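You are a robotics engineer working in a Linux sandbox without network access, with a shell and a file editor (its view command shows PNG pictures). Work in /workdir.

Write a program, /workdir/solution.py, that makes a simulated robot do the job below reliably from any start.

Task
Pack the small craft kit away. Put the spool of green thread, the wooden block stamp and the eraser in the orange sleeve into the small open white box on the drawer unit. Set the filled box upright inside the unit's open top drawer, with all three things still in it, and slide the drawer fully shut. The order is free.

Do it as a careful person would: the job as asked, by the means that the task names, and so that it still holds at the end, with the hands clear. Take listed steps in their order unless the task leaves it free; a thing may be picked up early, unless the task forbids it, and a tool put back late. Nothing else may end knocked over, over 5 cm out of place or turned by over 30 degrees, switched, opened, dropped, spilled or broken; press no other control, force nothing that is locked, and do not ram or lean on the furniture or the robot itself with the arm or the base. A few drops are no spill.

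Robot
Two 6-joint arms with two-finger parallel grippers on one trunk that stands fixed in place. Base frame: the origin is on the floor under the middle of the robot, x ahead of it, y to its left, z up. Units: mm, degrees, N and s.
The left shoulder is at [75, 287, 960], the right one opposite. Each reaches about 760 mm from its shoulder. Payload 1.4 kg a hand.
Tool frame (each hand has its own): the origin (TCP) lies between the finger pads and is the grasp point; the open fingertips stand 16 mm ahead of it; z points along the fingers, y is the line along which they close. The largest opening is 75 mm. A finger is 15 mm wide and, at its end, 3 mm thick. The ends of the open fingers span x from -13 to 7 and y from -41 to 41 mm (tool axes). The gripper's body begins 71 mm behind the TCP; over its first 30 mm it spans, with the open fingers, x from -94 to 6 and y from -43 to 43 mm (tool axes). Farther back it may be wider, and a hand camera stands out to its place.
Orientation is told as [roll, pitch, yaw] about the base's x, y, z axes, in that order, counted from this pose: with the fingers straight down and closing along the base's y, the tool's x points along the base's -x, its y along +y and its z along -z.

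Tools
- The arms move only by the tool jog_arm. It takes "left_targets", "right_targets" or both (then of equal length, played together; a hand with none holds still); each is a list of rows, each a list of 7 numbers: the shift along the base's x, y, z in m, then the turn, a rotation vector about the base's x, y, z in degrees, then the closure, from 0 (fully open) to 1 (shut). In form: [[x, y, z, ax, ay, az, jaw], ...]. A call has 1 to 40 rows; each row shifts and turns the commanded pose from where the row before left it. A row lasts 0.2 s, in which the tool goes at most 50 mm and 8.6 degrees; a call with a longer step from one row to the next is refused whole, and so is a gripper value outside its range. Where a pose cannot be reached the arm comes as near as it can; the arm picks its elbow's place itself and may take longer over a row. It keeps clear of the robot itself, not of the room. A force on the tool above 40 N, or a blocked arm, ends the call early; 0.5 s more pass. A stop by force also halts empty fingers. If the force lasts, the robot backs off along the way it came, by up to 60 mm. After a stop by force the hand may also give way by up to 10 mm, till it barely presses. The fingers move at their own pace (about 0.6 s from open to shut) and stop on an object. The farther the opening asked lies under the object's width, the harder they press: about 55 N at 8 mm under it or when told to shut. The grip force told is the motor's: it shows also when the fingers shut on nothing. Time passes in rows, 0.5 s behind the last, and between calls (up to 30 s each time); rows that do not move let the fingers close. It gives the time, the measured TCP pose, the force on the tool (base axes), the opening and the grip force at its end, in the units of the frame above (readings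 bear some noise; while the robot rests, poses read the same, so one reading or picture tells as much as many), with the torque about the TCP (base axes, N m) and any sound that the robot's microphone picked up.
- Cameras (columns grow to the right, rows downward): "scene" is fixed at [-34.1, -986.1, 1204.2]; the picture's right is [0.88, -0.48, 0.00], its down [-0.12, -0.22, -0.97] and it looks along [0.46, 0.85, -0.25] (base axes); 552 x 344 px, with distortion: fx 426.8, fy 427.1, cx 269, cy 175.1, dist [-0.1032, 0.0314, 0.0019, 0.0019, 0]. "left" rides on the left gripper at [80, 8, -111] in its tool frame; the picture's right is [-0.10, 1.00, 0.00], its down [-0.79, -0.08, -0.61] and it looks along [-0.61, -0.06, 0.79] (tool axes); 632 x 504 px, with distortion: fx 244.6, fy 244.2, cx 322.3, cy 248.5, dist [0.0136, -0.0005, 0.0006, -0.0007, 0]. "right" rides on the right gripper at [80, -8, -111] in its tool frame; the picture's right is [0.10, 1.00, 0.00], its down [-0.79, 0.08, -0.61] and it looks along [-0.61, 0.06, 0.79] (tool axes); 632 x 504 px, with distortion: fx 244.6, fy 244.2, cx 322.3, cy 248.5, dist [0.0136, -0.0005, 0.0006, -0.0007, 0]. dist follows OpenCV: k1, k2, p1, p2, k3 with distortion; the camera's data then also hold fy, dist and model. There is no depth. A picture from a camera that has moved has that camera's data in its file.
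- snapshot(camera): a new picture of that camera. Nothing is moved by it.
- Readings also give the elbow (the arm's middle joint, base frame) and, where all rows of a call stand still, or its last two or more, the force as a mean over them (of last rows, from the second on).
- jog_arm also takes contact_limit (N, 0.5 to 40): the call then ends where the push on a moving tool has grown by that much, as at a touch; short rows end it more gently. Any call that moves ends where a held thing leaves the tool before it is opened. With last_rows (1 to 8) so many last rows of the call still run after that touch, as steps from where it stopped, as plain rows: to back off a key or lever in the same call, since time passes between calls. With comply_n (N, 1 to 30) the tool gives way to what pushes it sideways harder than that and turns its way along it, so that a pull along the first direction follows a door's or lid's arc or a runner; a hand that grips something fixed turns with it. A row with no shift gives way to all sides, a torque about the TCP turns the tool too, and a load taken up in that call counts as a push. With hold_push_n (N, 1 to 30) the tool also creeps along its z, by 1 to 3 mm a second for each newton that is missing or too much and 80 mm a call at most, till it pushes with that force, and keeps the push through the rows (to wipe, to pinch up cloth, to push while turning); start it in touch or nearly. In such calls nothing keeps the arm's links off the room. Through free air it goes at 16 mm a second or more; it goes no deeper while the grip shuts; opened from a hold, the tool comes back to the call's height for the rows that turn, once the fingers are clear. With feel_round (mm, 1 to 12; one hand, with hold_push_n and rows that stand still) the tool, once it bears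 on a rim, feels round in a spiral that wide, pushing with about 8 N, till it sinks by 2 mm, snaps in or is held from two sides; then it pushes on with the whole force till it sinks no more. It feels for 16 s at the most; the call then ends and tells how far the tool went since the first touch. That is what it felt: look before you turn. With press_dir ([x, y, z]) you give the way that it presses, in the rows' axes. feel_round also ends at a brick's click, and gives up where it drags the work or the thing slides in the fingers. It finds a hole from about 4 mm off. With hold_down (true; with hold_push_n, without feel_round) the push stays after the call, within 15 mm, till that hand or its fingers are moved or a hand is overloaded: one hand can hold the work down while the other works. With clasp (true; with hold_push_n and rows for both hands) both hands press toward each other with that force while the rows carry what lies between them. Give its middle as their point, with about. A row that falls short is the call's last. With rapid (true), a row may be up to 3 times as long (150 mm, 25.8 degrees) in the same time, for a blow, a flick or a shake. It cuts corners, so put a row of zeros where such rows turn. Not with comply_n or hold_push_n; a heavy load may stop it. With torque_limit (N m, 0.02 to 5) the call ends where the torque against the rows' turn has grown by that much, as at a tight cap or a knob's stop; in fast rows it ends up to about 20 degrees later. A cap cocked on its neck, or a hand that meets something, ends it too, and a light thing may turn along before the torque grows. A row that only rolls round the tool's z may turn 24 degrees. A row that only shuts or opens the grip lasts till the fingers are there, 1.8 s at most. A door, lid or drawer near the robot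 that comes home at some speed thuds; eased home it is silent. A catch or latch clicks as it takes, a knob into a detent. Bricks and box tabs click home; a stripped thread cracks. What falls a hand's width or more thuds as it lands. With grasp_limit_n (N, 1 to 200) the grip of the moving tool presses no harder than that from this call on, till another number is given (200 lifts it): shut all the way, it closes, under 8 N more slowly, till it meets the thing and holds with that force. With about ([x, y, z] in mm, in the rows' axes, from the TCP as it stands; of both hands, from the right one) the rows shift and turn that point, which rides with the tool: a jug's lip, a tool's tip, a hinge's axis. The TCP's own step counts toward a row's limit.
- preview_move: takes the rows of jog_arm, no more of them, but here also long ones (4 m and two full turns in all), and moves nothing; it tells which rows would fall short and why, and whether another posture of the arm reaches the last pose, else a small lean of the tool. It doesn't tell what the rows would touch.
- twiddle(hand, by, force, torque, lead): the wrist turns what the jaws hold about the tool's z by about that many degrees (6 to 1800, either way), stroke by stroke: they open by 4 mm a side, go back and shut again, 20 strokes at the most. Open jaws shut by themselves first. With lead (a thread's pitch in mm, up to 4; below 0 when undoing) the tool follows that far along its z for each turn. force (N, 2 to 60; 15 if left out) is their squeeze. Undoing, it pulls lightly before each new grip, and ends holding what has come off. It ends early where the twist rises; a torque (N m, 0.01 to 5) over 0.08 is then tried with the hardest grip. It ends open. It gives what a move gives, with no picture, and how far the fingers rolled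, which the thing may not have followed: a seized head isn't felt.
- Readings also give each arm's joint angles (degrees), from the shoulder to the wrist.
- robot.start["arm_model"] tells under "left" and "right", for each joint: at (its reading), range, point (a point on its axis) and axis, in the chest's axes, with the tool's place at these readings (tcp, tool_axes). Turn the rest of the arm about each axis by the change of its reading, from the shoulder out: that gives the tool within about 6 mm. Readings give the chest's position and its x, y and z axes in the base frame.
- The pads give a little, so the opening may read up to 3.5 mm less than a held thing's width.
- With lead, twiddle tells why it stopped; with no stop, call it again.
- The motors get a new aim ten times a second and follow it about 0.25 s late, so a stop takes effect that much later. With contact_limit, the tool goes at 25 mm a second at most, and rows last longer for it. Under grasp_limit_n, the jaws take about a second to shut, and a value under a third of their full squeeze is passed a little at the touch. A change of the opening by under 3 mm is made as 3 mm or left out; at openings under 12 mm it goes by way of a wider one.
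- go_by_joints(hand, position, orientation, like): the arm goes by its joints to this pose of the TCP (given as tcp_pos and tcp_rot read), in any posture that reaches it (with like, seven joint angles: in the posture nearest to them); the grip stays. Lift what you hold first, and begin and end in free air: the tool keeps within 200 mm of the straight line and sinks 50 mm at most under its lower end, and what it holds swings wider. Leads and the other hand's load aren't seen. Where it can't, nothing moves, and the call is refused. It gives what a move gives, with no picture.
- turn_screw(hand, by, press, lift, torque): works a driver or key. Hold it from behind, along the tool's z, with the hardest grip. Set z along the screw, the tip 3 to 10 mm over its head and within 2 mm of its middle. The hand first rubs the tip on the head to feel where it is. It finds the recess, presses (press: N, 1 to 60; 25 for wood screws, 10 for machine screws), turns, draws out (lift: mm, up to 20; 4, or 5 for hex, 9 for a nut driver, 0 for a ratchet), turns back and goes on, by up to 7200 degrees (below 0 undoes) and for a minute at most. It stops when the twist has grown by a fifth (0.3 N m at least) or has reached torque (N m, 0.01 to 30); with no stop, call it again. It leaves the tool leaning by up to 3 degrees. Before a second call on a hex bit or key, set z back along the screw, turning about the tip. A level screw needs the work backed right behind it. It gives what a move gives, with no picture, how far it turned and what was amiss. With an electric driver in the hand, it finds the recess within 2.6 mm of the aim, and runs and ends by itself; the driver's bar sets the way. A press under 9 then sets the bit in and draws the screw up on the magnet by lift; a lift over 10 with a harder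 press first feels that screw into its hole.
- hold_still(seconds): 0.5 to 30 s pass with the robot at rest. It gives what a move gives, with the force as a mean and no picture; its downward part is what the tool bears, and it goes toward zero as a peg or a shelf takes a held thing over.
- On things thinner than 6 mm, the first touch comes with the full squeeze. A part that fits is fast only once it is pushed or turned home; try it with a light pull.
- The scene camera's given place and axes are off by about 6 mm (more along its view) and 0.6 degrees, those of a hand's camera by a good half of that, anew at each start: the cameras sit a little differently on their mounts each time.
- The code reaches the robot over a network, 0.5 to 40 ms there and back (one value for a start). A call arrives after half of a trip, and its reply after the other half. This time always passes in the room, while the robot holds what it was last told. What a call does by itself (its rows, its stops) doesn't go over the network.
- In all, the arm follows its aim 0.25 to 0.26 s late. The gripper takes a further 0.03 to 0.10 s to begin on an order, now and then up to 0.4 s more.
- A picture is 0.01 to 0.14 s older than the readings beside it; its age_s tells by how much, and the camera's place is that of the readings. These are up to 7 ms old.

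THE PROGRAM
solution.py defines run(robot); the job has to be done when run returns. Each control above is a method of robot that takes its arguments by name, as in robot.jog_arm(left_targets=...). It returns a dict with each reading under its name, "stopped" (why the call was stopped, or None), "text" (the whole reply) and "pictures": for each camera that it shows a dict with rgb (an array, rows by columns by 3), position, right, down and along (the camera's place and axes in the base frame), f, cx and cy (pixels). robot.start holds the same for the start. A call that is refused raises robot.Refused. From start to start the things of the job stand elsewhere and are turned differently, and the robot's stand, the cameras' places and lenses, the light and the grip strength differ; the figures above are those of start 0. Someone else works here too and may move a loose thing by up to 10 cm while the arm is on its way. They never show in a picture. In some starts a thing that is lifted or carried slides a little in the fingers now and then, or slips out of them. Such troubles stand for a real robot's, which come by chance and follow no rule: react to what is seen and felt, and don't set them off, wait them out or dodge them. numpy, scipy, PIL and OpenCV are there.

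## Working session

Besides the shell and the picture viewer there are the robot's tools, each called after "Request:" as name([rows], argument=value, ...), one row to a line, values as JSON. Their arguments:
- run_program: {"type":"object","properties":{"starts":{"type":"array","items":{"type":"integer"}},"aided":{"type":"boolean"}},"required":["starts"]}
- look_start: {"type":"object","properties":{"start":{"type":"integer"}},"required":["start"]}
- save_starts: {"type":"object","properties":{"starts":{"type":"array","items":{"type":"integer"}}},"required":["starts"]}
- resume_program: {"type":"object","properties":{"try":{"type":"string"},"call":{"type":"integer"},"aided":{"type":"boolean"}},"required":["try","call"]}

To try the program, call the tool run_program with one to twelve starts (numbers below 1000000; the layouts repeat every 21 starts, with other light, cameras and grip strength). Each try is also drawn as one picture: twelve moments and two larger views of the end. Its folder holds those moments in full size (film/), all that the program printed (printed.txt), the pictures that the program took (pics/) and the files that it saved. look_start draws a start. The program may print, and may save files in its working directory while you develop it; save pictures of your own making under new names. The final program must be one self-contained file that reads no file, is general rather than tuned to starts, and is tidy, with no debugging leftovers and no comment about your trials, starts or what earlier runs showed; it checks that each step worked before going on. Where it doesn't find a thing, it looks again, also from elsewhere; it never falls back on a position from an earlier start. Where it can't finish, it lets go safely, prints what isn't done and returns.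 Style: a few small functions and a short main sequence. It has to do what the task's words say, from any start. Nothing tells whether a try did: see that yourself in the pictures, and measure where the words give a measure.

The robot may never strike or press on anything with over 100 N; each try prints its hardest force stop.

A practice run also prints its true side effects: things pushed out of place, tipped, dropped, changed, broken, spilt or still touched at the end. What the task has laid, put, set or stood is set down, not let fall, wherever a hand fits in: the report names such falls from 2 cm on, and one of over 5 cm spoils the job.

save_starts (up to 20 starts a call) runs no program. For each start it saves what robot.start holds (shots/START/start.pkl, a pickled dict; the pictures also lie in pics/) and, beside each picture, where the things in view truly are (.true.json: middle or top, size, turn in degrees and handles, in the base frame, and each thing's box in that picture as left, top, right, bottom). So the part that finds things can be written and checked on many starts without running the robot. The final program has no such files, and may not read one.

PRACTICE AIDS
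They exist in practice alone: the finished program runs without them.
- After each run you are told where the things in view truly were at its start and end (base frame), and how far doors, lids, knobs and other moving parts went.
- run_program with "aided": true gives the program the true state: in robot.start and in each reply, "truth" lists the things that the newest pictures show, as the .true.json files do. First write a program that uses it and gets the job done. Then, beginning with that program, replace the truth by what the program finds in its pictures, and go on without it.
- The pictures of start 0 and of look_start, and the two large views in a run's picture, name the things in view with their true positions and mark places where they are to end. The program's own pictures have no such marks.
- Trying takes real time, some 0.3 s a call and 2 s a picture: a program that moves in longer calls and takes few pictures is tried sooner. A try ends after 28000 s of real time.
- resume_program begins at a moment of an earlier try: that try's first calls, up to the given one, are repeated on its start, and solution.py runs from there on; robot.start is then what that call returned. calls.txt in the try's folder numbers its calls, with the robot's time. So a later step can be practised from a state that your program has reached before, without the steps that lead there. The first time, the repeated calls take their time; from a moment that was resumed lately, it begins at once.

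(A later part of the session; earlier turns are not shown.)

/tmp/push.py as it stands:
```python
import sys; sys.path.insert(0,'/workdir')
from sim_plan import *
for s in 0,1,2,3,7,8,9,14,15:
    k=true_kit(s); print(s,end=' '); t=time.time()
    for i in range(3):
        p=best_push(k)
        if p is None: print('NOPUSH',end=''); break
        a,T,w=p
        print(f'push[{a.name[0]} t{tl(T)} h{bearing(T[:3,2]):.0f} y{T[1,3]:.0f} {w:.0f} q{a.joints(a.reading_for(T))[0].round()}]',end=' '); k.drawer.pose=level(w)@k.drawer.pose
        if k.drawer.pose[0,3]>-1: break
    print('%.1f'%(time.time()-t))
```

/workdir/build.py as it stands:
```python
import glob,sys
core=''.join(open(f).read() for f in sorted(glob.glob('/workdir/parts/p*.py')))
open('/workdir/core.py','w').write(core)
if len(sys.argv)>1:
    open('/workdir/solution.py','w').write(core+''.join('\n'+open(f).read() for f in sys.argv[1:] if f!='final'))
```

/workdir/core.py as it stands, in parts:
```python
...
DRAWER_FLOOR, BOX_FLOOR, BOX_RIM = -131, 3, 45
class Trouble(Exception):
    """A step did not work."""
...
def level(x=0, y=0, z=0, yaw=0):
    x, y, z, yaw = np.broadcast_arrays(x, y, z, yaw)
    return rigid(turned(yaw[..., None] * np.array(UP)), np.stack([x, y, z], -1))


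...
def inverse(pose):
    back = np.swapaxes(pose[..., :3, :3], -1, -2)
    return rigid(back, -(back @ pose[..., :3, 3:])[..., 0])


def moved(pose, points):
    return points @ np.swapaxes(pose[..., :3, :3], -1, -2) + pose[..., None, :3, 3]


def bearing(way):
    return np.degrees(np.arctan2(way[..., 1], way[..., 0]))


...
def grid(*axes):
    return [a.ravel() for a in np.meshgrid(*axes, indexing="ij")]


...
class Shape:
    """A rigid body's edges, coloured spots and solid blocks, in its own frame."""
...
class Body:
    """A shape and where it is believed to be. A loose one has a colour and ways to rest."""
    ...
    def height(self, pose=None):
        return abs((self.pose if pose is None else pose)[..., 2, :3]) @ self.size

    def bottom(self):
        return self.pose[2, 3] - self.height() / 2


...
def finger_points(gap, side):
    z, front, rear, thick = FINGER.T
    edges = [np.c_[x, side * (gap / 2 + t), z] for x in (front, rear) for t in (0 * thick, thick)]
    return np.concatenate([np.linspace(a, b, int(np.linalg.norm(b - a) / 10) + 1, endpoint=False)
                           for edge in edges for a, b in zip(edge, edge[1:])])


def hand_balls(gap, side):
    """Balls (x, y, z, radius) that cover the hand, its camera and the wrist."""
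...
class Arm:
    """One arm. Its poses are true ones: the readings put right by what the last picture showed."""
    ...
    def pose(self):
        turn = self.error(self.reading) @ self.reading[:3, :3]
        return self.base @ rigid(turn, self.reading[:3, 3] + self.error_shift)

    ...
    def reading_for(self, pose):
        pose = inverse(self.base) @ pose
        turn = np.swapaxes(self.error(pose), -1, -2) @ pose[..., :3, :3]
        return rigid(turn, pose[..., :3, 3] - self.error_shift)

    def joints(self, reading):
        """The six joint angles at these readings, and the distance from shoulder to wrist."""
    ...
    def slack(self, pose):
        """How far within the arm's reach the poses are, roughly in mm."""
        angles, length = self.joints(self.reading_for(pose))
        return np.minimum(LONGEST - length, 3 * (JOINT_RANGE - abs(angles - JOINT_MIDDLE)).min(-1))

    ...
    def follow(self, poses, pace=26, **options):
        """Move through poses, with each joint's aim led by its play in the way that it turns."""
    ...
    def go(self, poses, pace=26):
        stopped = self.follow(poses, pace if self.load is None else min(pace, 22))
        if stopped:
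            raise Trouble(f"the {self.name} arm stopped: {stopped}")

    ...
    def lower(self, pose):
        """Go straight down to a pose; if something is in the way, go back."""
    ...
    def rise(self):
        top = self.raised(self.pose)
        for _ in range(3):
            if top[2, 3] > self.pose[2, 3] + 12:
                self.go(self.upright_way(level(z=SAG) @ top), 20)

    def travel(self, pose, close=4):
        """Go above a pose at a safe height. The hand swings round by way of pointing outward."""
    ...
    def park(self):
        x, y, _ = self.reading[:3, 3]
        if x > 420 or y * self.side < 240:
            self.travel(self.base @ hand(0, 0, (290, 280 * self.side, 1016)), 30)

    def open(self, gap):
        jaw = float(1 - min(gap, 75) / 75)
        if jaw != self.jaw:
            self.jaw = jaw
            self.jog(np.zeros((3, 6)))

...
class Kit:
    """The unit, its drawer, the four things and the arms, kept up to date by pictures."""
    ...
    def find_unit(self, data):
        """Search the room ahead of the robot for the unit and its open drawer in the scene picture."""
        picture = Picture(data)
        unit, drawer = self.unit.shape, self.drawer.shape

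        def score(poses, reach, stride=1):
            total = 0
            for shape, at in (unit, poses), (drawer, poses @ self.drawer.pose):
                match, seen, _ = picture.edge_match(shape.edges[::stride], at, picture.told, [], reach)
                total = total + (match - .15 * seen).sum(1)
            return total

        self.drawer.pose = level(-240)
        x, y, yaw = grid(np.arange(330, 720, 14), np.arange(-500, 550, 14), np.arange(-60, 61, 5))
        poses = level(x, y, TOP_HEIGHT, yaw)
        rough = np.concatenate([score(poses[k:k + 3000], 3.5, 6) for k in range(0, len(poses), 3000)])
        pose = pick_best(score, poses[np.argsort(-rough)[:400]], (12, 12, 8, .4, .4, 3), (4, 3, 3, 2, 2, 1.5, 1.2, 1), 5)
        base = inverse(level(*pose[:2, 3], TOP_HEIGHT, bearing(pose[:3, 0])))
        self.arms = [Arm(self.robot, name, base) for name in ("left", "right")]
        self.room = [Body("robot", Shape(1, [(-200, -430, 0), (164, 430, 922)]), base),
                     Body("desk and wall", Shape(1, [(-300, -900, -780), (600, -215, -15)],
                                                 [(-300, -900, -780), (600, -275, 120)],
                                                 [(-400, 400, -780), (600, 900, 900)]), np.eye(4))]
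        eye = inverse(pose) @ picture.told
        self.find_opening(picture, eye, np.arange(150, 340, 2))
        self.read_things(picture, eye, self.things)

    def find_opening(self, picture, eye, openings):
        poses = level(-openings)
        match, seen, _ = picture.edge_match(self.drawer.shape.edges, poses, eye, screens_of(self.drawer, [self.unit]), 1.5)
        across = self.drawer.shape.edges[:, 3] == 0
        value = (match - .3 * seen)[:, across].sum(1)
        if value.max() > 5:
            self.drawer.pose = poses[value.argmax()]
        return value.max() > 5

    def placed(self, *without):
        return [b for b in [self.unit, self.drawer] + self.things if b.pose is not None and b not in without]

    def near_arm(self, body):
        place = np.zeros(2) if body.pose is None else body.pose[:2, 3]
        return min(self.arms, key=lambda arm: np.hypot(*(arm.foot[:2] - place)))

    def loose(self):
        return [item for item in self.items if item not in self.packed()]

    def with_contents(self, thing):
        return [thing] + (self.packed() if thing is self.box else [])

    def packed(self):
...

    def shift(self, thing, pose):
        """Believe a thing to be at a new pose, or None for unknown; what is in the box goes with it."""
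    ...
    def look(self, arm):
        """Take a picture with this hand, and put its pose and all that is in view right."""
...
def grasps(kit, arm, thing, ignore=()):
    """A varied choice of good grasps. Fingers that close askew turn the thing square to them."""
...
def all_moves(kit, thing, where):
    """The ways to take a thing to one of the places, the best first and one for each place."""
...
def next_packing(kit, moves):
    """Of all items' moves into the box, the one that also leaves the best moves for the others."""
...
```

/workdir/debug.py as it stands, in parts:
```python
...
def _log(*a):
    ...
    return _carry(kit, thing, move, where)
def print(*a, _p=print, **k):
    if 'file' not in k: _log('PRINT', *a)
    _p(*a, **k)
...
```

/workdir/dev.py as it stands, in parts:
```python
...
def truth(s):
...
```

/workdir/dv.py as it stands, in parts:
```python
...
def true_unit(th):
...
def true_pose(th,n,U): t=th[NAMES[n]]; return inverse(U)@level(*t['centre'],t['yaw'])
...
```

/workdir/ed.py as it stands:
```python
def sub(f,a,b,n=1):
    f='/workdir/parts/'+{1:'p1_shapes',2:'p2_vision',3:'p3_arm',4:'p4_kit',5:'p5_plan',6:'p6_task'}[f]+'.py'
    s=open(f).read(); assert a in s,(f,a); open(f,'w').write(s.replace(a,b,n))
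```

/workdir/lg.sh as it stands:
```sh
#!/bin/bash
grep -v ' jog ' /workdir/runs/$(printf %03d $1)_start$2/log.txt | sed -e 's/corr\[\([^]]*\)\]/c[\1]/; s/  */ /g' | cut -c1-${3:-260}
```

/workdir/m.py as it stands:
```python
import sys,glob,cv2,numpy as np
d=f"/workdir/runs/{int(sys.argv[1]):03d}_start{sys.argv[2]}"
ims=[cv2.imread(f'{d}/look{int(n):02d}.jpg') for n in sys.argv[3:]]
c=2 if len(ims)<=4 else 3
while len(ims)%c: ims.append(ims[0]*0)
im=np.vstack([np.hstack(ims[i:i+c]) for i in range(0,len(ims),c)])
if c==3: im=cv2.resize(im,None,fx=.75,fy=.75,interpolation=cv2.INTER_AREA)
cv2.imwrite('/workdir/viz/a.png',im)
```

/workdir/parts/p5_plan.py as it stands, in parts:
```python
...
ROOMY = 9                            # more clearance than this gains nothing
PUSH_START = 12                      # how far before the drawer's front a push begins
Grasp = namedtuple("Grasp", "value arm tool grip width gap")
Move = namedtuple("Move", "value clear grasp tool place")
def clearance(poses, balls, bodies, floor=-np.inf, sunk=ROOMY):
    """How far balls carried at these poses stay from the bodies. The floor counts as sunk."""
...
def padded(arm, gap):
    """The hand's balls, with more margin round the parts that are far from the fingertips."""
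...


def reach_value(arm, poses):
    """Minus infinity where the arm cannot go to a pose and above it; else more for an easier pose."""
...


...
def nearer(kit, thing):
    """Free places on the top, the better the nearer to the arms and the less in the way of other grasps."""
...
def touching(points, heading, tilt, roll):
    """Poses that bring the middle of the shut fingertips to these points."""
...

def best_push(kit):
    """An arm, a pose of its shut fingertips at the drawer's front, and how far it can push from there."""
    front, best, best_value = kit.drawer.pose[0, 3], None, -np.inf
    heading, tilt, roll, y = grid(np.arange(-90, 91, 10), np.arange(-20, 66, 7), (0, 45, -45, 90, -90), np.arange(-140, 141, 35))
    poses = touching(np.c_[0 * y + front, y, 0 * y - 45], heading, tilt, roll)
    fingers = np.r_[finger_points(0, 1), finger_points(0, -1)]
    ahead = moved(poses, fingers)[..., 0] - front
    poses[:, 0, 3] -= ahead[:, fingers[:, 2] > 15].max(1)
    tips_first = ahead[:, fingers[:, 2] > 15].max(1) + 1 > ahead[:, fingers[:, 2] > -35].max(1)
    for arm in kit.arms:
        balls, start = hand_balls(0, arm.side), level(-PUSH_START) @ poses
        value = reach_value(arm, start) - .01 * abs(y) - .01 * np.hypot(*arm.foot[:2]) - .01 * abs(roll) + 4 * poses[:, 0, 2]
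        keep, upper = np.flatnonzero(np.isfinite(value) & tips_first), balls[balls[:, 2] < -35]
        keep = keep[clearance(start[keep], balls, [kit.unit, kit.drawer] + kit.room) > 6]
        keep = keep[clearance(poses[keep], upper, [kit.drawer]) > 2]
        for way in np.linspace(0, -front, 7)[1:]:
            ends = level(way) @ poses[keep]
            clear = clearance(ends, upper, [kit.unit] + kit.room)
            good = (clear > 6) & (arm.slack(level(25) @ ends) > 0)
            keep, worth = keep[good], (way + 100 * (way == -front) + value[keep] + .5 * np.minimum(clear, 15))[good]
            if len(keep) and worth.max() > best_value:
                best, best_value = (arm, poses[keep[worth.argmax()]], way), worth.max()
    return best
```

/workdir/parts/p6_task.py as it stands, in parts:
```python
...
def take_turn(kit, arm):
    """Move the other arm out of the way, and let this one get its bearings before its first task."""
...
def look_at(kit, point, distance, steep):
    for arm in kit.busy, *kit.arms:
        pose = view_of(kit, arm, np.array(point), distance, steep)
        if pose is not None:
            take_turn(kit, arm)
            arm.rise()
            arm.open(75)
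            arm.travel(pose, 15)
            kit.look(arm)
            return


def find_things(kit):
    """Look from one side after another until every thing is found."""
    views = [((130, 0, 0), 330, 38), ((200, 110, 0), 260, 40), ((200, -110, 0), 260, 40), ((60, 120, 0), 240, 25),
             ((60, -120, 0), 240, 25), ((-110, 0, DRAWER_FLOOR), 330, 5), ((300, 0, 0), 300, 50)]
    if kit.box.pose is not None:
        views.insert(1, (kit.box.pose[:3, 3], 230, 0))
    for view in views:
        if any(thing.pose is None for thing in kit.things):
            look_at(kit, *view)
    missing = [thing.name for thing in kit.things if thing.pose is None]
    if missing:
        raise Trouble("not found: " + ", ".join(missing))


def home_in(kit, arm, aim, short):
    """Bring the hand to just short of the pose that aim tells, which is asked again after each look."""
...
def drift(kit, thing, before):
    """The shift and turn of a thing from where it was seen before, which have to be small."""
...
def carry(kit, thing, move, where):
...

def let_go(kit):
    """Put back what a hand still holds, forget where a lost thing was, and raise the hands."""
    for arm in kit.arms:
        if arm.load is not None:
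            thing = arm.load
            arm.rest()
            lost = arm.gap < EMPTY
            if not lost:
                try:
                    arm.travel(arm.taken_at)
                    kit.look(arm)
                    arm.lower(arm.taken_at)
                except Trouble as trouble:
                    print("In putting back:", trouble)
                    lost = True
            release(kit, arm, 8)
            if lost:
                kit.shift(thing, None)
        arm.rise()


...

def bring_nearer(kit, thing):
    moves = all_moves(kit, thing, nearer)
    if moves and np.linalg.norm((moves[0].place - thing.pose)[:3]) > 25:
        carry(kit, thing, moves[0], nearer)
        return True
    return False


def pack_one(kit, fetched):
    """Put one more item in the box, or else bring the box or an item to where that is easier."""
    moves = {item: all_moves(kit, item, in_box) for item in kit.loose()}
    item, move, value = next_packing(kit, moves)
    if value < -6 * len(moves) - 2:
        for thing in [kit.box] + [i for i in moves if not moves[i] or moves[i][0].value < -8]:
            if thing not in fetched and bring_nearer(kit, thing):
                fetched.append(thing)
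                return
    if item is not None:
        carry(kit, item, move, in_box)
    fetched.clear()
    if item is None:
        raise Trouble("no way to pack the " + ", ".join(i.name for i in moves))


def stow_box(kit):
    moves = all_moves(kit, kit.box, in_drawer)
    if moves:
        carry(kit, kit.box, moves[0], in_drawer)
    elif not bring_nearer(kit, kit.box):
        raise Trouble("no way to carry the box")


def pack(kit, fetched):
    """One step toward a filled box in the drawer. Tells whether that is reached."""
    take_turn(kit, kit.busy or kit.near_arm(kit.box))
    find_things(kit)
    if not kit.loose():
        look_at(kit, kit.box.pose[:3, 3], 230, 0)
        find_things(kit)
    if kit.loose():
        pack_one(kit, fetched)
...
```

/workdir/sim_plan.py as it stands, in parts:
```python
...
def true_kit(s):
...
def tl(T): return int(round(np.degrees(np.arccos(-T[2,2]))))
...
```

```bash
cd /workdir && python m.py 10 0 39 40 && python - <<'E'
from ed import sub
s=open('parts/p5_plan.py').read()
i=s.index('def best_push')
s=s[:i]+'''def best_drag(kit, thing):
    """An arm and a pose of its shut fingertips on an item, or in the box, from which to draw it nearer."""
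    arm = kit.near_arm(thing)
    outward = level(yaw=bearing(thing.pose[:3, 3] - arm.foot))[:3, 0]
    turn, tilt, roll, offset = grid(np.arange(-15, 16, 5), np.arange(40, 89, 3), (0, 45, -45, 90, -90), np.arange(-44, 9, 2))
    points = thing.pose[:3, 3] + np.outer(offset, outward) + (0, 0, thing.height() / 2 - PRESS * (thing is kit.box))
    poses = touching(points, bearing(outward) + turn, tilt, roll)
    poses[:, 2, 3] += points[:, 2] - moved(poses, np.r_[finger_points(0, 1), finger_points(0, -1)])[..., 2].min(1)
    within = (abs(moved(inverse(thing.pose), points)) < thing.size / 2 - 6 + 7 * abs(thing.pose[2, :3])).all(1)
    value = reach_value(arm, poses) - .3 * abs(offset - 8 * (thing is kit.spool)) - .05 * abs(turn)
    keep, balls = np.flatnonzero(np.isfinite(value) & within), padded(arm, 0)
    clear = np.min([clearance(level(*-way * outward) @ poses[keep], balls, kit.placed(thing) + kit.room, 0, 5)
                    for way in np.linspace(0, DRAG, 4)], 0)
    if thing is kit.box:
        clear = np.minimum(clear, clearance(poses[keep], balls, [thing]))
    keep, value = keep[clear > 2], (value[keep] + .3 * np.minimum(clear, ROOMY))[clear > 2]
    return (arm, poses[keep[value.argmax()]], -DRAG * outward) if len(keep) else None


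def best_push(kit):
    """An arm, a pose of its shut fingers at the drawer's front, and how far it can push from there."""
    front, best, best_value = kit.drawer.pose[0, 3], None, -np.inf
    heading, tilt, roll, y = grid(np.arange(-90, 91, 10), np.arange(-20, 66, 7), (0, 45, -45, 90, -90), np.arange(-140, 141, 35))
    poses = touching(np.c_[0 * y + front, y, 0 * y - 45], heading, tilt, roll)
    fingers = moved(poses, np.r_[finger_points(0, 1), finger_points(0, -1)])
    sloping = np.where(fingers[..., 2] < -18, fingers[..., 0], -np.inf).max(1) - front
    poses[:, 0, 3] -= sloping
    for arm in kit.arms:
        balls, start = hand_balls(0, arm.side), level(-PUSH_START) @ poses
        value = reach_value(arm, start) - .01 * (abs(y) + abs(roll) + np.hypot(*arm.foot[:2])) + 4 * poses[:, 0, 2] - .3 * sloping
        keep = np.flatnonzero(np.isfinite(value))
        keep = keep[clearance(start[keep], balls, [kit.unit, kit.drawer] + kit.room) > 6]
        keep = keep[clearance(poses[keep], balls[balls[:, 2] < -35], [kit.drawer]) > 4]
        for way in np.linspace(0, -front, 5)[1:]:
            ends = level(way) @ poses[keep]
            clear = clearance(ends, balls[balls[:, 2] < -10], [kit.unit] + kit.room)
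            good = (clear > 4) & (arm.slack(level(25) @ ends) > 0)
            keep, worth = keep[good], (way + 100 * (way == -front) + value[keep] + .5 * np.minimum(clear, 12))[good]
            if len(keep) and worth.max() > best_value:
                best, best_value = (arm, poses[keep[worth.argmax()]], way), worth.max()
    return best
'''
s=s.replace("Grasp = namedtuple","PRESS, DRAG = 12, 65                 # how far below a thing's top the fingers aim to drag it, and for how far\nGrasp = namedtuple")
open('parts/p5_plan.py','w').write(s)
E
cat >> /tmp/push.py <<'E'
for s,n in (3,'spool'),(12,'spool'),(12,'box'),(11,'spool'),(16,'spool'),(3,'stamp'),(4,'eraser'):
    k=true_kit(s); b=getattr(k,n); p=best_drag(k,b)
    if p: a,T,w=p; print(s,n,a.name,tl(T),(moved(T,np.array([[0,0,16.]]))[0]-b.pose[:3,3])@(-w/65),a.joints(a.reading_for(T)))
    else: print(s,n,None)
E
python /tmp/push.py
```

```text
0 push[l t20 h-100 y145 240 q[ -23.   25.  134.   17.   19. -103.]] 0.5
1 push[l t29 h-40 y5 240 q[-51.  32. 113.   6.  -5.  35.]] 0.7
2 push[l t64 h10 y-72 240 q[-54.  61.  76.  76. -58. -83.]] 0.5
3 push[l t20 h-90 y145 240 q[ -10.   23.  137.   16.   20. -100.]] 0.5
7 push[r t36 h-0 y-35 240 q[ 52.  40. 107.   8.  27. -44.]] 0.9
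8 push[r t6 h-180 y0 180 q[ 59.  40.  94.  50.  -5. -31.]] push[r t50 h-20 y4 60 q[ 50.  43. 104.  12.  46. 106.]] 1.1
9 push[l t20 h-110 y145 240 q[ -34.   28.  128.   20.   19. -105.]] 0.4
14 push[l t43 h-0 y-105 240 q[-62.  69.  49.  78. -41. -23.]] 0.4
15 push[l t29 h-10 y-139 240 q[-47.  35. 111.  30. -29.   9.]] 0.3
3 spool right 79 2.0000000000000027 (array([ 17.81,  86.36,  18.88,  -4.23,   2.92, -44.43]), np.float64(509.2146874191471))
12 spool right 70 7.999999999999988 (array([16.09, 76.57, 30.97,  2.48,  3.14, 46.14]), np.float64(497.4670868465557))
12 box left 73 -22.000000000000004 (array([-17.62,  75.52,  38.37,  -6.22,  15.53,  49.88]), np.float64(487.5499362565434))
11 spool right 55 8.000000000000014 (array([19.84, 73.21, 31.38, 20.7 ,  6.77, 94.77]), np.float64(496.97626025734195))
16 spool right 61 7.9999999999999964 (array([17.02, 72.8 , 37.65,  8.62, -3.85, 87.86]), np.float64(488.6025428587953))
3 stamp right 55 0.0 (array([14.38, 69.3 , 34.28, 21.43,  0.  ,  0.  ]), np.float64(493.28898042899255))
4 eraser left 49 4.139270209424995e-15 (array([-12.46,  71.37,  37.56,  22.15,   3.37, -87.06]), np.float64(488.7335029821831))
```

View /workdir/viz/a.png

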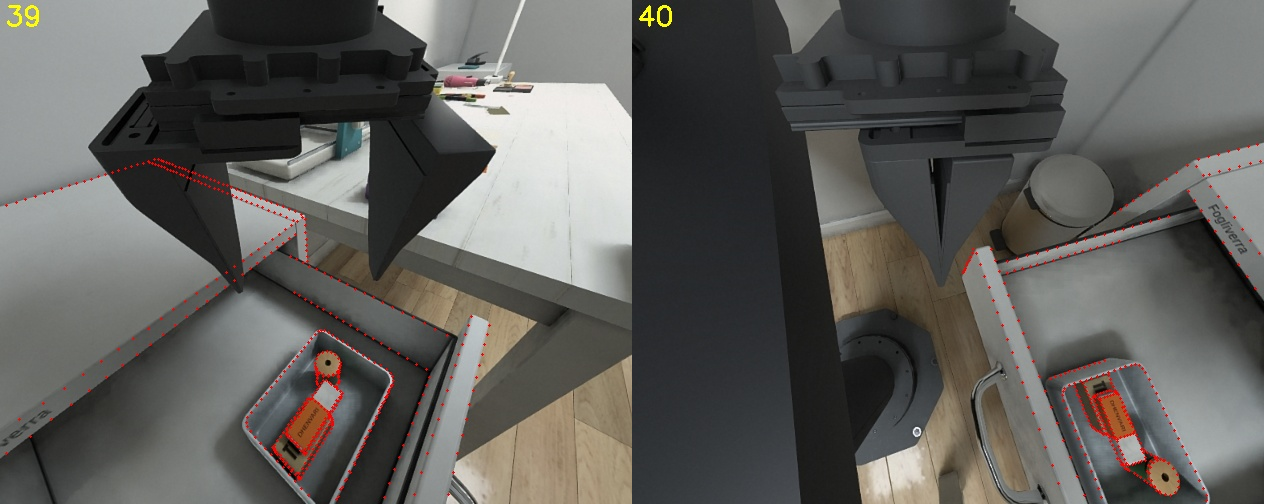

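```bash
cd /workdir && python - <<'E'
from sim_plan import *
k=true_kit(0); a,T,w=best_push(k); print(T)
f=moved(T,np.r_[finger_points(0, 1), finger_points(0, -1)]); f=f[f[:,2]<0]; print(f[np.argsort(-f[:,0])[:6]])
E
```

```text
[[  -0.16   -0.98   -0.06 -277.47]
 [  -0.93    0.17   -0.34  145.39]
 [   0.34    0.     -0.94  -29.96]
 [   0.      0.      0.      1.  ]]
[[-235.22  249.69   -2.44]
 [-235.23  246.74  -10.43]
 [-237.61  244.73  -17.01]
 [-240.    242.72  -23.59]
 [-242.94  233.21  -22.92]
 [-245.89  223.71  -22.26]]
```

```bash
cd /workdir && python - <<'E'
from ed import sub
sub(5,"np.arange(-140, 141, 35))\n    poses = touching","np.arange(-120, 121, 30))\n    poses = touching")
sub(5,"keep = np.flatnonzero(np.isfinite(value))\n        keep = keep[clearance(start","keep = np.flatnonzero(np.isfinite(value) & (sloping < 12))\n        keep = keep[clearance(start")
sub(4,'''        return [item for item in self.items if item not in self.packed()]
''','''        return [item for item in self.items if item.pose is not None and item.inside is None]

    def missing(self):
        return [thing.name for thing in self.things if thing.pose is None]
''')
sub(4,'''        if value.max() > 5:
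            self.drawer.pose = poses[value.argmax()]
        return value.max() > 5
''','''        return openings[value.argmax()]
''')
sub(4,'''        self.find_opening(picture, eye, np.arange(150, 340, 2))
''','''        self.drawer.pose = level(-self.find_opening(picture, eye, np.arange(150, 340, 2)))
''')
s=open('parts/p6_task.py').read()
s=s.replace('''            arm.travel(pose, 15)
            kit.look(arm)
            return
''','''            arm.travel(pose, 15)
            return kit.look(arm), arm.pose @ arm.mount
''')
s=s.replace('''        if any(thing.pose is None for thing in kit.things):
            look_at(kit, *view)
    missing = [thing.name for thing in kit.things if thing.pose is None]
    if missing:
        raise Trouble("not found: " + ", ".join(missing))
''','''        if kit.missing():
            look_at(kit, *view)
    if kit.box.pose is None:
        raise Trouble("the box is not in sight")
''')
s=s.replace('''def let_go(kit):''','''def drag(kit, thing):
    """Draw a thing that is too far away to be grasped toward the robot with the fingertips."""
    plan, before = best_drag(kit, thing), thing.pose
    if plan is None:
        return False
    arm, pose, way = plan
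    take_turn(kit, arm)
    arm.rise()
    arm.open(0)
    pose = home_in(kit, arm, lambda: level(*(drift(kit, thing, before) @ before - before)[:3, 3]) @ pose, 14)
    arm.lower(pose)
    pose = level(z=-PRESS * (thing is not kit.box)) @ pose
    arm.go([level(*way * k) @ pose for k in np.linspace(0, 1, 12)], 6)
    kit.shift(thing, level(*way) @ thing.pose)
    thing.doubt = 8
    look_at(kit, thing.pose[:3, 3], 260, 35)
    return True


def let_go(kit):''')
i=s.index('def bring_nearer')
s=s[:i]+'''def bring_nearer(kit, thing):
    moves = all_moves(kit, thing, nearer)
    if moves and np.linalg.norm((moves[0].place - thing.pose)[:3]) > 25:
        carry(kit, thing, moves[0], nearer)
        return True
    return False


def out_of_reach(kit, thing):
    return not any(grasps(kit, arm, thing, kit.things) for arm in kit.arms)


def pack_one(kit, fetched):
    """Put one more item in the box, or else bring the box or an item to where that is easier."""
    for thing in [kit.box] + kit.loose():
        if out_of_reach(kit, thing) and drag(kit, thing):
            return
    moves = {item: all_moves(kit, item, in_box) for item in kit.loose()}
    item, move, value = next_packing(kit, moves)
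    if value < -6 * len(moves) - 2:
        for thing in [kit.box] + [i for i in moves if not moves[i] or moves[i][0].value < -8]:
            if thing not in fetched and bring_nearer(kit, thing):
                fetched.append(thing)
                return
    fetched.clear()
    if item is not None:
        carry(kit, item, move, in_box)
    elif not any(drag(kit, thing) for thing in moves):
        raise Trouble("no way to pack the " + ", ".join(i.name for i in moves))


def stow_box(kit):
    moves = all_moves(kit, kit.box, in_drawer)
    if moves:
        carry(kit, kit.box, moves[0], in_drawer)
    elif not bring_nearer(kit, kit.box) and not drag(kit, kit.box):
        raise Trouble("no way to carry the box")


def pack(kit, fetched):
    """One step toward a filled box in the drawer. Tells whether that is reached."""
    take_turn(kit, kit.busy or kit.near_arm(kit.box))
    find_things(kit)
    if not kit.loose():
        look_at(kit, kit.box.pose[:3, 3], 230, 0)
        find_things(kit)
    if kit.loose():
        pack_one(kit, fetched)
    elif not kit.stowed():
        stow_box(kit)
    else:
        return True
    return False


def shut_drawer(kit):
    """Push the drawer in as far as one pose of the hand allows. Tells whether it is then shut."""
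    push, before = best_push(kit), kit.drawer.pose[0, 3]
    if push is None:
        raise Trouble("no way to push the drawer")
    arm, pose, way = push
    start = level(-PUSH_START) @ pose
    take_turn(kit, arm)
    arm.rise()
    arm.open(0)
    home_in(kit, arm, lambda: start, 0)
    arm.go([level(x) @ pose for x in np.arange(0, way - 10, 10)], 12)
    stalls = 0
    while before + way > -1 and stalls < 3 and (arm.pose - pose)[0, 3] < way + 20:
        reached = (arm.pose - pose)[0, 3]
        arm.follow([level(reached + 12) @ pose], 4, contact_limit=20)
        stalls += (arm.pose - pose)[0, 3] < reached + 3
    front = min(before + (arm.pose - pose)[0, 3], 0)
    kit.drawer.pose = level(front)
    kit.shift(kit.box, level(front - before) @ kit.box.pose)
    arm.go([level(-25 - 12 * stalls) @ arm.pose], 15)
    view = look_at(kit, (front, 0, -22), 280, 15)
    if view is not None:
        kit.drawer.pose = level(min(-kit.find_opening(*view, np.arange(0, 340, 2)), front))
    return kit.drawer.pose[0, 3] > -7


def persist(kit, step, tries, *args):
    """Repeat a step until it tells that its aim is reached, starting afresh after any trouble."""
    for _ in range(tries):
        try:
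            if step(kit, *args):
                return
        except Trouble as trouble:
            print("Starting afresh:", trouble)
            let_go(kit)
    raise Trouble("too many attempts")


def run(robot):
    kit, todo = Kit(robot), ["the filled box is not in the drawer", "the drawer is not shut"]
    try:
        kit.find_unit(robot.start["pictures"]["scene"])
        persist(kit, pack, 26, [])
        todo[:1] = [f"the {name} was not seen in the box" for name in kit.missing()]
        persist(kit, shut_drawer, 5)
        todo.pop()
        for arm in kit.arms:
            arm.park()
    except (Trouble, robot.Refused) as trouble:
        print("Stopped:", trouble)
    print("Not done: " + "; ".join(todo) if todo else "The kit is packed away.")
'''
open('parts/p6_task.py','w').write(s)
sub(4,'''    def with_contents(self, thing):''','''    def stowed(self):
        return self.box.bottom() < DRAWER_FLOOR + 10

    def with_contents(self, thing):''')
s=open('debug.py').read()
s=s.replace("def print(*a","""_drag = drag
def drag(kit, thing):
    _log(f'DRAG {thing.name}'); return _drag(kit, thing)
def print(*a""")
open('debug.py','w').write(s)
E
cat > sim_plan.py <<'E'
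from dv import *
import sys, core
class R: pass
def true_kit(s):
    r=R(); r.start=start(s); th=truth(s); U=true_unit(th); k=Kit(r); base=inverse(U)
    k.arms=[Arm(r,n,base) for n in('left','right')]
    k.room=[Body("robot", Shape(1, [(-200, -430, 0), (164, 430, 922)]), base),Body("desk and wall", Shape(1, [(-300, -900, -780), (600, -215, -15)],[(-300, -900, -780), (600, -275, 120)],[(-400, 400, -780), (600, 900, 900)]), np.eye(4))]
    k.drawer.pose=level(-240)
    for b in k.things:
        b.pose=true_pose(th,b.name,U); b.pose[2,3]=b.size[2]/2
    return k
def tl(T): return int(round(np.degrees(np.arccos(-T[2,2]))))
OUT=[]
def do(k,b,m,where):
    tag=where.__name__[-6:]; g=m.grasp; pose=m.place; fl=pose[2,3]-b.height(pose)/2; drop=(m.tool@g.grip-pose)[2,3]
    loc=(inverse(k.box.pose)@pose)[:2,3] if where is in_box else pose[:2,3]
    OUT.append(f'{b.name[:3]}>{tag[-3:]}[{g.arm.name[0]}{tl(g.tool)} w{g.width:.0f} g{g.value:.0f} c{m.clear:.0f}'+(f' +{drop:.0f}' if drop>1 else '')+(' st' if where is in_box and fl>8 else '')+f' {loc[0]:.0f},{loc[1]:.0f}]')
    k.shift(b,pose)
def dr(k,b):
    p=best_drag(k,b)
    if p is None: return False
    OUT.append('DRAG-'+b.name[:3]); k.shift(b,level(*p[2])@b.pose); return True
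core.carry=do; core.drag=dr; core.take_turn=core.look_at=lambda *a:None
def simulate(k):
    OUT.clear(); f=[]
    try:
        for i in range(20):
            if core.pack(k,f): break
        else: OUT.append('LOOP')
    except Trouble as t: OUT.append('FAIL '+str(t))
    return ' '.join(OUT)
if __name__=='__main__':
  for s in [int(a) for a in sys.argv[1:]] or range(21):
    t=time.time(); print(s,simulate(true_kit(s)),f'{time.time()-t:.0f}s',flush=True)
E
python sim_plan.py; python build.py debug.py
```

```text
0 box>rer[l60 w3 g-8 c11 73,78] sta>box[l35 w32 g-1 c6 12,12] spo>box[r50 w28 g-1 c9 -30,-18] era>box[l55 w22 g-1 c10 st 8,13] box>wer[l50 w3 g-1 c11 -112,-45] 9s
1 box>rer[l55 w3 g-2 c28 73,-2] sta>box[r50 w32 g-1 c3 -24,-0] spo>box[r60 w28 g-2 c10 +6 30,12] era>box[l50 w22 g-1 c8 st -20,-0] box>wer[r50 w3 g-2 c26 -136,45] 8s
2 era>box[l15 w22 g-0 c8 -24,-6] spo>box[l55 w28 g-1 c9 36,-0] sta>box[l25 w32 g0 c9 st -24,-6] box>wer[l25 w3 g-2 c10 -136,0] 5s
3 DRAG-spo sta>rer[r50 w32 g-4 c10 35,-160] spo>box[r60 w28 g-6 c10 24,18] sta>box[r40 w32 g-0 c6 -24,6] era>box[l60 w22 g-1 c10 st -24,6] box>wer[l40 w3 g-2 c12 -112,-45] 9s
4 box>rer[r50 w3 g-1 c27 73,-2] sta>box[r45 w32 g-7 c5 24,0] spo>box[r55 w28 g-1 c9 -36,6] era>rer[l50 w22 g-4 c10 39,124] era>box[r55 w22 g-1 c10 st 20,0] box>wer[r40 w3 g-1 c16 -100,60] 8s
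5 sta>box[l40 w32 g-1 c6 -24,-12] spo>box[l30 w28 g0 c9 30,6] era>box[l40 w22 g-0 c10 st -20,-11] box>wer[l25 w3 g-2 c14 -124,-60] 5s
6 era>box[l5 w62 g-6 c9 0,-24] spo>box[l50 w28 g-1 c9 -12,24] sta>box[l30 w54 g-4 c10 st -4,-24] box>wer[l5 w3 g-0 c13 -124,60] 5s
7 box>rer[r60 w3 g-3 c28 73,38] sta>rer[r65 w32 g-2 c10 35,-100] era>rer[l45 w22 g-0 c10 39,144] sta>box[r60 w32 g-2 c2 +12 12,12] spo>rer[r55 w28 g-1 c26 30,-66] era>box[l60 w22 g-2 c10 st 8,11] spo>rer[l65 w28 g-6 c26 30,154] spo>box[l60 w28 g-1 c4 +12 -36,-18] box>wer[l55 w3 g-5 c16 -136,-30] 14s
8 sta>box[r40 w32 g-1 c7 +6 24,6] spo>box[r55 w28 g-1 c10 -30,-12] era>box[r45 w22 g-0 c10 st 20,7] box>wer[r45 w3 g-0 c14 -112,45] 7s
9 box>rer[r55 w3 g-4 c18 73,18] spo>box[r40 w28 g-0 c12 -36,0] sta>box[r25 w32 g-2 c9 24,0] era>box[r55 w22 g-1 c10 st 20,0] box>wer[r30 w3 g0 c18 -100,30] 10s
10 spo>box[l55 w28 g-1 c9 30,-18] sta>box[l25 w32 g0 c9 -24,6] era>box[l25 w22 g0 c9 st -20,5] box>wer[l25 w3 g-1 c10 -100,-15] 5s
11 DRAG-spo box>rer[r50 w3 g-1 c18 193,-122] sta>rer[r40 w32 g-0 c10 35,-160] era>rer[l50 w22 g-1 c10 39,-56] sta>box[r50 w32 g-1 c3 18,-6] era>box[r60 w22 g-1 c9 st 18,-6] spo>box[r55 w28 g-1 c6 +6 -30,0] box>wer[r50 w3 g-3 c19 -112,45] 11s
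12 DRAG-box DRAG-spo box>rer[l60 w3 g-3 c9 133,38] sta>rer[r50 w32 g-1 c10 35,-40] era>rer[l40 w62 g-6 c10 39,144] spo>rer[r55 w28 g-1 c19 30,74] spo>box[l60 w28 g-1 c8 +6 -12,0] DRAG-sta box>rer[l60 w3 g-5 c19 73,-2] sta>rer[r25 w32 g0 c10 35,-160] sta>box[r60 w32 g-2 c5 +36 30,-12] era>rer[l60 w22 g-2 c9 39,-116] era>box[r60 w22 g-1 c6 st 30,-8] box>wer[r40 w3 g-0 c12 -112,-45] 20s
13 box>rer[r40 w3 g-0 c27 73,18] sta>box[r40 w32 g-0 c9 12,-12] era>rer[l50 w62 g-6 c10 39,144] spo>box[r55 w28 g-2 c8 -36,-6] era>box[r50 w22 g-1 c10 st 12,-8] box>wer[r40 w3 g-0 c12 -112,-45] 7s
14 spo>box[l40 w28 g-0 c12 36,-6] sta>box[l25 w32 g0 c9 -24,0] era>box[l25 w22 g0 c9 st -20,-0] box>wer[l25 w3 g0 c11 -136,60] 6s
15 spo>box[l30 w28 g0 c11 -36,-6] sta>box[l25 w32 g0 c9 24,0] era>box[l25 w22 g0 c9 st 24,0] box>wer[l25 w3 g0 c16 -100,-45] 6s
16 DRAG-spo box>rer[l40 w3 g-0 c27 73,-2] sta>rer[r50 w54 g-4 c10 35,120] sta>box[l40 w32 g-0 c9 12,12] spo>box[r50 w28 g-1 c9 -30,-12] box>rer[l40 w3 g-1 c27 73,-42] era>rer[l50 w62 g-12 c8 39,-156] era>box[r40 w22 g-6 c7 st 12,8] box>wer[r40 w3 g-0 c18 -112,30] 8s
17 box>rer[l30 w3 g0 c27 73,-2] spo>box[r55 w28 g-1 c8 -30,18] sta>box[r25 w32 g-5 c9 24,0] DRAG-era era>rer[l60 w22 g-5 c10 39,-136] era>box[r25 w22 g0 c9 st 20,0] box>wer[r25 w3 g-2 c14 -112,30] 8s
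18 sta>box[l50 w32 g-4 c7 +6 24,-12] era>box[l50 w22 g-2 c10 st 20,-11] spo>box[r45 w28 g-1 c5 -30,12] box>wer[r45 w3 g-2 c14 -112,30] 6s
19 spo>box[l40 w28 g-0 c9 30,6] sta>box[l25 w32 g0 c7 -18,-12] era>box[l30 w22 g0 c10 st -18,-8] box>wer[l40 w3 g-2 c12 -112,-45] 5s
20 box>rer[r55 w3 g-1 c14 73,-2] spo>box[r55 w28 g-2 c10 36,0] sta>box[r25 w32 g0 c9 -24,-0] era>box[l40 w22 g-0 c10 st -20,-0] box>wer[r25 w3 g0 c26 -136,30] 9s
```

Request:
run_program(starts=[3,11], aided=true)

```text
start 3: the program ran to its end; ended at 478 s after 282 calls; force stops 0; side effects: none; picture: runs/013_start3/film.png
truly, at the start (base frame, mm): thread spool middle [804.0, -103.0, 801.0], turned 154.0 degrees; storage box middle [604.0, -7.0, 802.0], turned -81.0 degrees; wood block stamp middle [735.0, -127.0, 793.0], turned -156.0 degrees; eraser middle [667.0, 144.0, 786.0], turned -57.0 degrees; top craft drawer unit drawer inside top [491.0, 20.0, 649.0], turned -90.0 degrees; top craft drawer unit drawer middle [408.0, 20.0, 680.0], slid to 240.0 (shut 0.0, open 335.0); punch plunger middle [409.0, -330.0, 800.0], slid to -0.0 (shut 0.0, open 16.0); punch lever middle [441.0, -330.0, 808.0], turned to -9.0 degrees (shut -9.0, open 2.0); orange card strip middle [425.0, -540.0, 760.0], its own corners [[357.0, -569.0, 760.0], [497.0, -556.0, 760.0], [493.0, -511.0, 760.0], [353.0, -524.0, 760.0]], 100% lying open; circle punch middle [441.0, -330.0, 784.0], turned -90.0 degrees; brown kraft card middle [435.0, -665.0, 760.0], its own corners [[358.0, -714.0, 760.0], [506.0, -721.0, 760.0], [512.0, -616.0, 760.0], [364.0, -609.0, 760.0]], 100% lying open; press crank middle [599.0, -485.0, 863.0], turned to 0.0 degrees (shut 0.0, open 360.0)
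truly, at the end (base frame, mm): top craft drawer unit drawer middle [648.0, 20.0, 680.0], slid to -0.0 (shut 0.0, open 335.0); punch plunger middle [409.0, -330.0, 800.0], slid to -0.0 (shut 0.0, open 16.0); punch lever middle [441.0, -330.0, 808.0], turned to -9.0 degrees (shut -9.0, open 2.0); circle punch middle [441.0, -330.0, 784.0], turned -90.0 degrees; orange card strip middle [425.0, -540.0, 760.0], its own corners [[357.0, -569.0, 760.0], [497.0, -556.0, 760.0], [493.0, -511.0, 760.0], [353.0, -524.0, 760.0]], 100% lying open; press crank middle [599.0, -485.0, 863.0], turned to 0.0 degrees (shut 0.0, open 360.0)
truly, parts that move: top craft drawer unit drawer slides from 0 (shut) to 335 (open) mm: 240 at the start, -0 to 240 on the way, -0 at the end; punch plunger slides from 0 (shut) to 16 (open) mm: -0 at the start, -0 to -0 on the way, -0 at the end; punch lever turns from -9 (shut) to 2 (open) degrees: -9 at the start, -9 to -9 on the way, -9 at the end; press crank turns from 0 (shut) to 360 (open) degrees: 0 at the start, 0 to 0 on the way, 0 at the end; stapler arm turns from 0 (shut) to 9 (open) degrees: -0 at the start, -0 to -0 on the way, -0 at the end; press roller turns from 0 (shut) to 360 (open) degrees: 0 at the start, 0 to 0 on the way, 0 at the end; third craft drawer unit drawer slides from 0 (shut) to 335 (open) mm: 0 at the start, 0 to 0 on the way, 0 at the end; fourth craft drawer unit drawer slides from 0 (shut) to 335 (open) mm: 0 at the start, 0 to 0 on the way, 0 at the end
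The kit is packed away.

start 11: the program ran to its end; ended at 418 s after 270 calls; force stops 0; side effects: none; picture: runs/013_start11/film.png
truly, at the start (base frame, mm): thread spool middle [733.0, -34.0, 801.0], turned 111.0 degrees; storage box middle [609.0, -72.0, 802.0], turned 108.0 degrees; wood block stamp middle [641.0, -193.0, 793.0], turned -6.0 degrees; eraser middle [689.0, 88.0, 786.0], turned -5.0 degrees; top craft drawer unit drawer inside top [491.0, -30.0, 649.0], turned -90.0 degrees; top craft drawer unit drawer middle [408.0, -30.0, 680.0], slid to 240.0 (shut 0.0, open 335.0); punch plunger middle [409.0, -380.0, 800.0], slid to -0.0 (shut 0.0, open 16.0); punch lever middle [441.0, -380.0, 808.0], turned to -9.0 degrees (shut -9.0, open 2.0); circle punch middle [441.0, -380.0, 784.0], turned -90.0 degrees
truly, at the end (base frame, mm): thread spool middle [679.0, 53.0, 674.0], turned 168.0 degrees; storage box middle [658.0, 15.0, 671.0], turned -120.0 degrees; wood block stamp middle [649.0, 4.0, 666.0], turned 61.0 degrees; eraser middle [652.0, 8.0, 686.0], turned 60.0 degrees; top craft drawer unit drawer middle [648.0, -30.0, 680.0], slid to -0.0 (shut 0.0, open 335.0); punch plunger middle [409.0, -380.0, 800.0], slid to -0.0 (shut 0.0, open 16.0); punch lever middle [441.0, -380.0, 808.0], turned to -9.0 degrees (shut -9.0, open 2.0); circle punch middle [441.0, -380.0, 784.0], turned -90.0 degrees; orange card strip middle [425.0, -590.0, 760.0], its own corners [[357.0, -619.0, 760.0], [497.0, -606.0, 760.0], [493.0, -562.0, 760.0], [353.0, -574.0, 760.0]], 100% lying open; press crank middle [599.0, -535.0, 863.0], turned to 0.0 degrees (shut 0.0, open 360.0)
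truly, parts that move: top craft drawer unit drawer slides from 0 (shut) to 335 (open) mm: 240 at the start, -0 to 240 on the way, -0 at the end; punch plunger slides from 0 (shut) to 16 (open) mm: -0 at the start, -0 to -0 on the way, -0 at the end; punch lever turns from -9 (shut) to 2 (open) degrees: -9 at the start, -9 to -9 on the way, -9 at the end; press crank turns from 0 (shut) to 360 (open) degrees: 0 at the start, 0 to 0 on the way, 0 at the end; stapler arm turns from 0 (shut) to 9 (open) degrees: -0 at the start, -0 to -0 on the way, -0 at the end; press roller turns from 0 (shut) to 360 (open) degrees: 0 at the start, 0 to 0 on the way, 0 at the end; third craft drawer unit drawer slides from 0 (shut) to 335 (open) mm: 0 at the start, 0 to 0 on the way, 0 at the end; second craft drawer unit drawer slides from 0 (shut) to 335 (open) mm: 0 at the start, 0 to 0 on the way, 0 at the end
Starting afresh: the box lies elsewhere now
The kit is packed away.
```

```bash
cd /workdir; ./lg.sh 13 3 215 | head -16; ./lg.sh 13 11 215 | head -16
```

```text
[ 12| 17] LOOK 1 r (-34,-93,209 t38 h32) c[-3.8 -6.3 -3.3 -1.8 0.7 3.2] box+[8 7 9](75,-25,22 y100)e(2,2,0 y1) sta+[7 10 10](204,-147,14 y24)e(0,-0,0 y-0) era+[8 9 10](139,124,6 y125)e(3,0,0 y2) spo+[7 9 9](274,-124
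[ 12| 17] DRAG spool
[ 22| 29] LOOK 2 r (262,-127,122 t81 h47) c[ 2.1 0.7 -2.9 -2.7 0. -1.8] box-(75,-25,22 y100)e(2,2,0 y1) sta+[8 9 4](204,-148,14 y24)e(-0,-1,0 y0) era-(139,124,6 y125)e(3,0,0 y2) spo+[8 9 10](274,-124,21 y40)e(1,-1,0
[ 25| 31] lower to (260,-127,71 t82 h48) left [ 0.3 0.2 -0.7 0.2 -0.1 -0.1]
[ 26| 35] LOOK 3 r (261,-128,70 t82 h48) c[ 1.3 -0.3 -1.3 0.1 -0.3 0.1] box-(75,-25,22 y100)e(2,2,0 y1) sta+[7 10 10](205,-147,14 y23)e(1,0,0 y-1) era+[8 9 10](136,124,6 y123)e(0,-0,0 y0) spo+[7 10 8](274,-123,21 y4
[ 28| 36] lower to (261,-127,57 t82 h48) left [-0. -0.8 1.3 -0. 0.3 0.3]
[ 41| 50] LOOK 4 r (130,-161,149 t46 h17) c[-4. -0.2 2.4 2.1 0.1 1.9] box+[8 7 4](75,-25,22 y100)e(2,2,0 y1) sta+[8 9 7](206,-148,14 y22)e(2,-1,0 y-2) era+[7 9 6](137,124,6 y123)e(1,0,0 y-0) spo+[7 9 7](261,-128,22 
[ 41| 50] DRAG spool
[ 53| 62] LOOK 5 r (248,-128,79 t68 h-48) c[ 0.6 -0.1 -6.2 -1.3 0.9 -1.2] box-(75,-25,22 y100)e(2,2,0 y1) sta+[8 10 9](204,-148,14 y24)e(-0,-1,0 y-0) era-(137,124,6 y123)e(1,0,0 y-0) spo+[7 9 10](262,-128,22 y29)e(1
[ 57| 65] lower to (249,-128,65 t70 h-47) left [ 3. -2. 10. 0.3 -1.1 -0.1]
[ 59| 69] LOOK 6 r (249,-125,62 t70 h-47) c[-0.6 3. -1. 0.2 -0. -0.2] box-(75,-25,22 y100)e(2,2,0 y1) sta+[9 9 7](203,-148,14 y24)e(-1,-1,0 y-0) era-(137,124,6 y123)e(1,0,0 y-0) spo+[7 9 10](262,-129,22 y29)e(1,-2,0
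[ 62| 71] lower to (249,-128,51 t70 h-47) left [ 1.4 -0.4 1. 0.1 0.1 0.1]
[ 78| 88] LOOK 7 r (123,-174,152 t46 h16) c[ 1.1 -5.4 6.9 1.3 -0.8 1. ] box+[7 6 4](75,-25,22 y100)e(2,2,0 y1) sta+[8 9 6](202,-150,14 y24)e(3,-1,0 y-0) era+[7 9 6](138,124,6 y122)e(2,0,0 y-1) spo+[7 8 7](248,-131,2
[ 78| 89] DRAG spool
[ 92| 101] LOOK 8 r (241,-127,74 t64 h-50) c[-0.2 2.7 -4.6 -1. 0.7 -0.8] box-(75,-25,22 y100)e(2,2,0 y1) sta+[8 10 9](200,-150,14 y24)e(1,-1,0 y0) era-(138,124,6 y122)e(2,0,0 y-1) spo+[7 9 10](249,-131,22 y123)e(1,-
[ 94| 103] lower to (242,-129,67 t64 h-48) left [-0.2 -1.6 -2.9 0. 0.1 -0.3]
[ 11| 15] LOOK 1 r (-40,-76,211 t38 h26) c[-4. -3.8 -2.9 -2.3 0.5 2.3] box+[9 8 9](80,-40,22 y108)e(2,2,0 y-0) sta+[8 10 10](111,-164,14 y175)e(1,-1,0 y1) era+[7 9 10](161,119,6 y175)e(3,1,0 y0) spo+[8 9 10](203,-4,
[ 11| 17] CARRY box nearer right from (56,19,34 t35 h18) w3 gap31 g-0 to (10,-7,34 t35 h90) v-37 c27
[ 20| 30] LOOK 2 r (55,16,78 t35 h18) c[ 0.2 -1.2 -1.8 -0.1 0.3 -0.1] box+[9 8 7](125,11,22 y107)e(3,2,0 y0) sta+[8 10 5](110,-164,14 y175)e(0,-1,0 y1) era+[7 8 5](160,119,6 y175)e(2,1,0 y0) spo-(203,-4,22 y148)e(1,
[ 20| 30] PRINT Starting afresh: the box lies elsewhere now
[ 20| 32] CARRY box nearer left from (77,2,32 t55 h-73) w3 gap31 g-1 to (67,-51,32 t55 h-0) v-38 c28
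[ 35| 48] LOOK 3 l (-34,92,210 t39 h-28) c[-6.2 2.3 -3.7 0.5 1.1 2.1] box+[8 7 8](125,11,22 y107)e(3,2,0 y0) sta+[8 10 10](111,-163,14 y174)e(1,-0,0 y-0) era+[8 9 10](160,119,6 y174)e(2,1,0 y-1) spo+[7 5 5](202,-3,2
[ 44| 57] LOOK 4 l (76,4,79 t55 h-73) c[-0.9 0.5 -2.9 0. 0.5 -0.3] box+[8 7 7](122,10,22 y106)e(-0,1,0 y-1) sta+[7 9 7](110,-162,14 y174)e(0,1,0 y0) era-(160,119,6 y174)e(2,1,0 y-1) spo+[7 9 4](202,-2,22 y149)e(-0,2
[ 47| 59] lower to (73,2,32 t55 h-74) left [-0.9 -0.7 -2.9 -0.1 0.1 -0.4]
[ 48| 62] LOOK 5 l (75,3,34 t55 h-74) c[ 1.1 0.6 -0.2 0.3 0.2 -0. ] box+[7 6 6](122,9,22 y107)e(-0,0,0 y0) sta-(110,-162,14 y174)e(0,1,0 y0) era-(160,119,6 y174)e(2,1,0 y-1) spo-(202,-2,22 y149)e(-0,2,0 y0) dr-240
[ 61| 81] LOOK 6 l (72,-54,105 t56 h-0) c[ 4.3 1.2 -1.5 -0.5 -0.6 -0.3] box+[7 6 6](81,-4,94 y176)e(2,2,2 y-3) sta+[8 10 10](110,-164,14 y174)e(0,-1,0 y0) era+[9 9 6](160,119,6 y175)e(2,1,0 y-0) spo-(202,-2,22 y149)
[ 67| 89] lower to (68,-52,46 t56 h4) left [ 0.1 0.1 1.4 0.3 -0.2 0.1]
[ 68| 93] LOOK 7 l (67,-52,46 t56 h4) c[-0.8 0.5 1.4 -0.1 -0.2 -0.1] box+[6 5 6](75,-1,36 y179)e(4,4,3 y-4) sta+[8 10 10](109,-163,14 y174)e(-1,0,0 y0) era-(160,119,6 y175)e(2,1,0 y-0) spo-(202,-2,22 y149)e(-0,2,0 y
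[ 71| 97] lower to (66,-53,35 t56 h4) left [-1.5 0. -2.2 -0.3 0.2 -0.1]
[ 75| 104] LOOK 8 l (69,-53,85 t56 h4) c[-0.1 -0.5 -0.7 0.4 -0. 0.1] box+[7 6 8](76,0,22 y2)e(4,4,0 y-2) sta+[8 10 10](109,-164,14 y174)e(-1,-1,0 y0) era-(160,119,6 y175)e(2,1,0 y-0) spo+[7 6 5](201,-4,22 y148)e(-1,
[ 75| 105] CARRY stamp in_box right from (104,-163,17 t30 h-6) w32 gap60 g0 to (53,-0,20 t30 h2) v-0 c8
[ 92| 122] LOOK 9 r (104,-162,84 t30 h-5) c[-0.1 1.3 0.9 0.4 0.4 0.1] box+[7 6 4](73,-1,22 y4)e(1,3,0 y-0) sta+[8 10 10](111,-164,14 y174)e(1,-1,0 y0) era-(160,119,6 y175)e(2,1,0 y-0) spo+[7 9 8](203,-4,22 y149)e(1,
```

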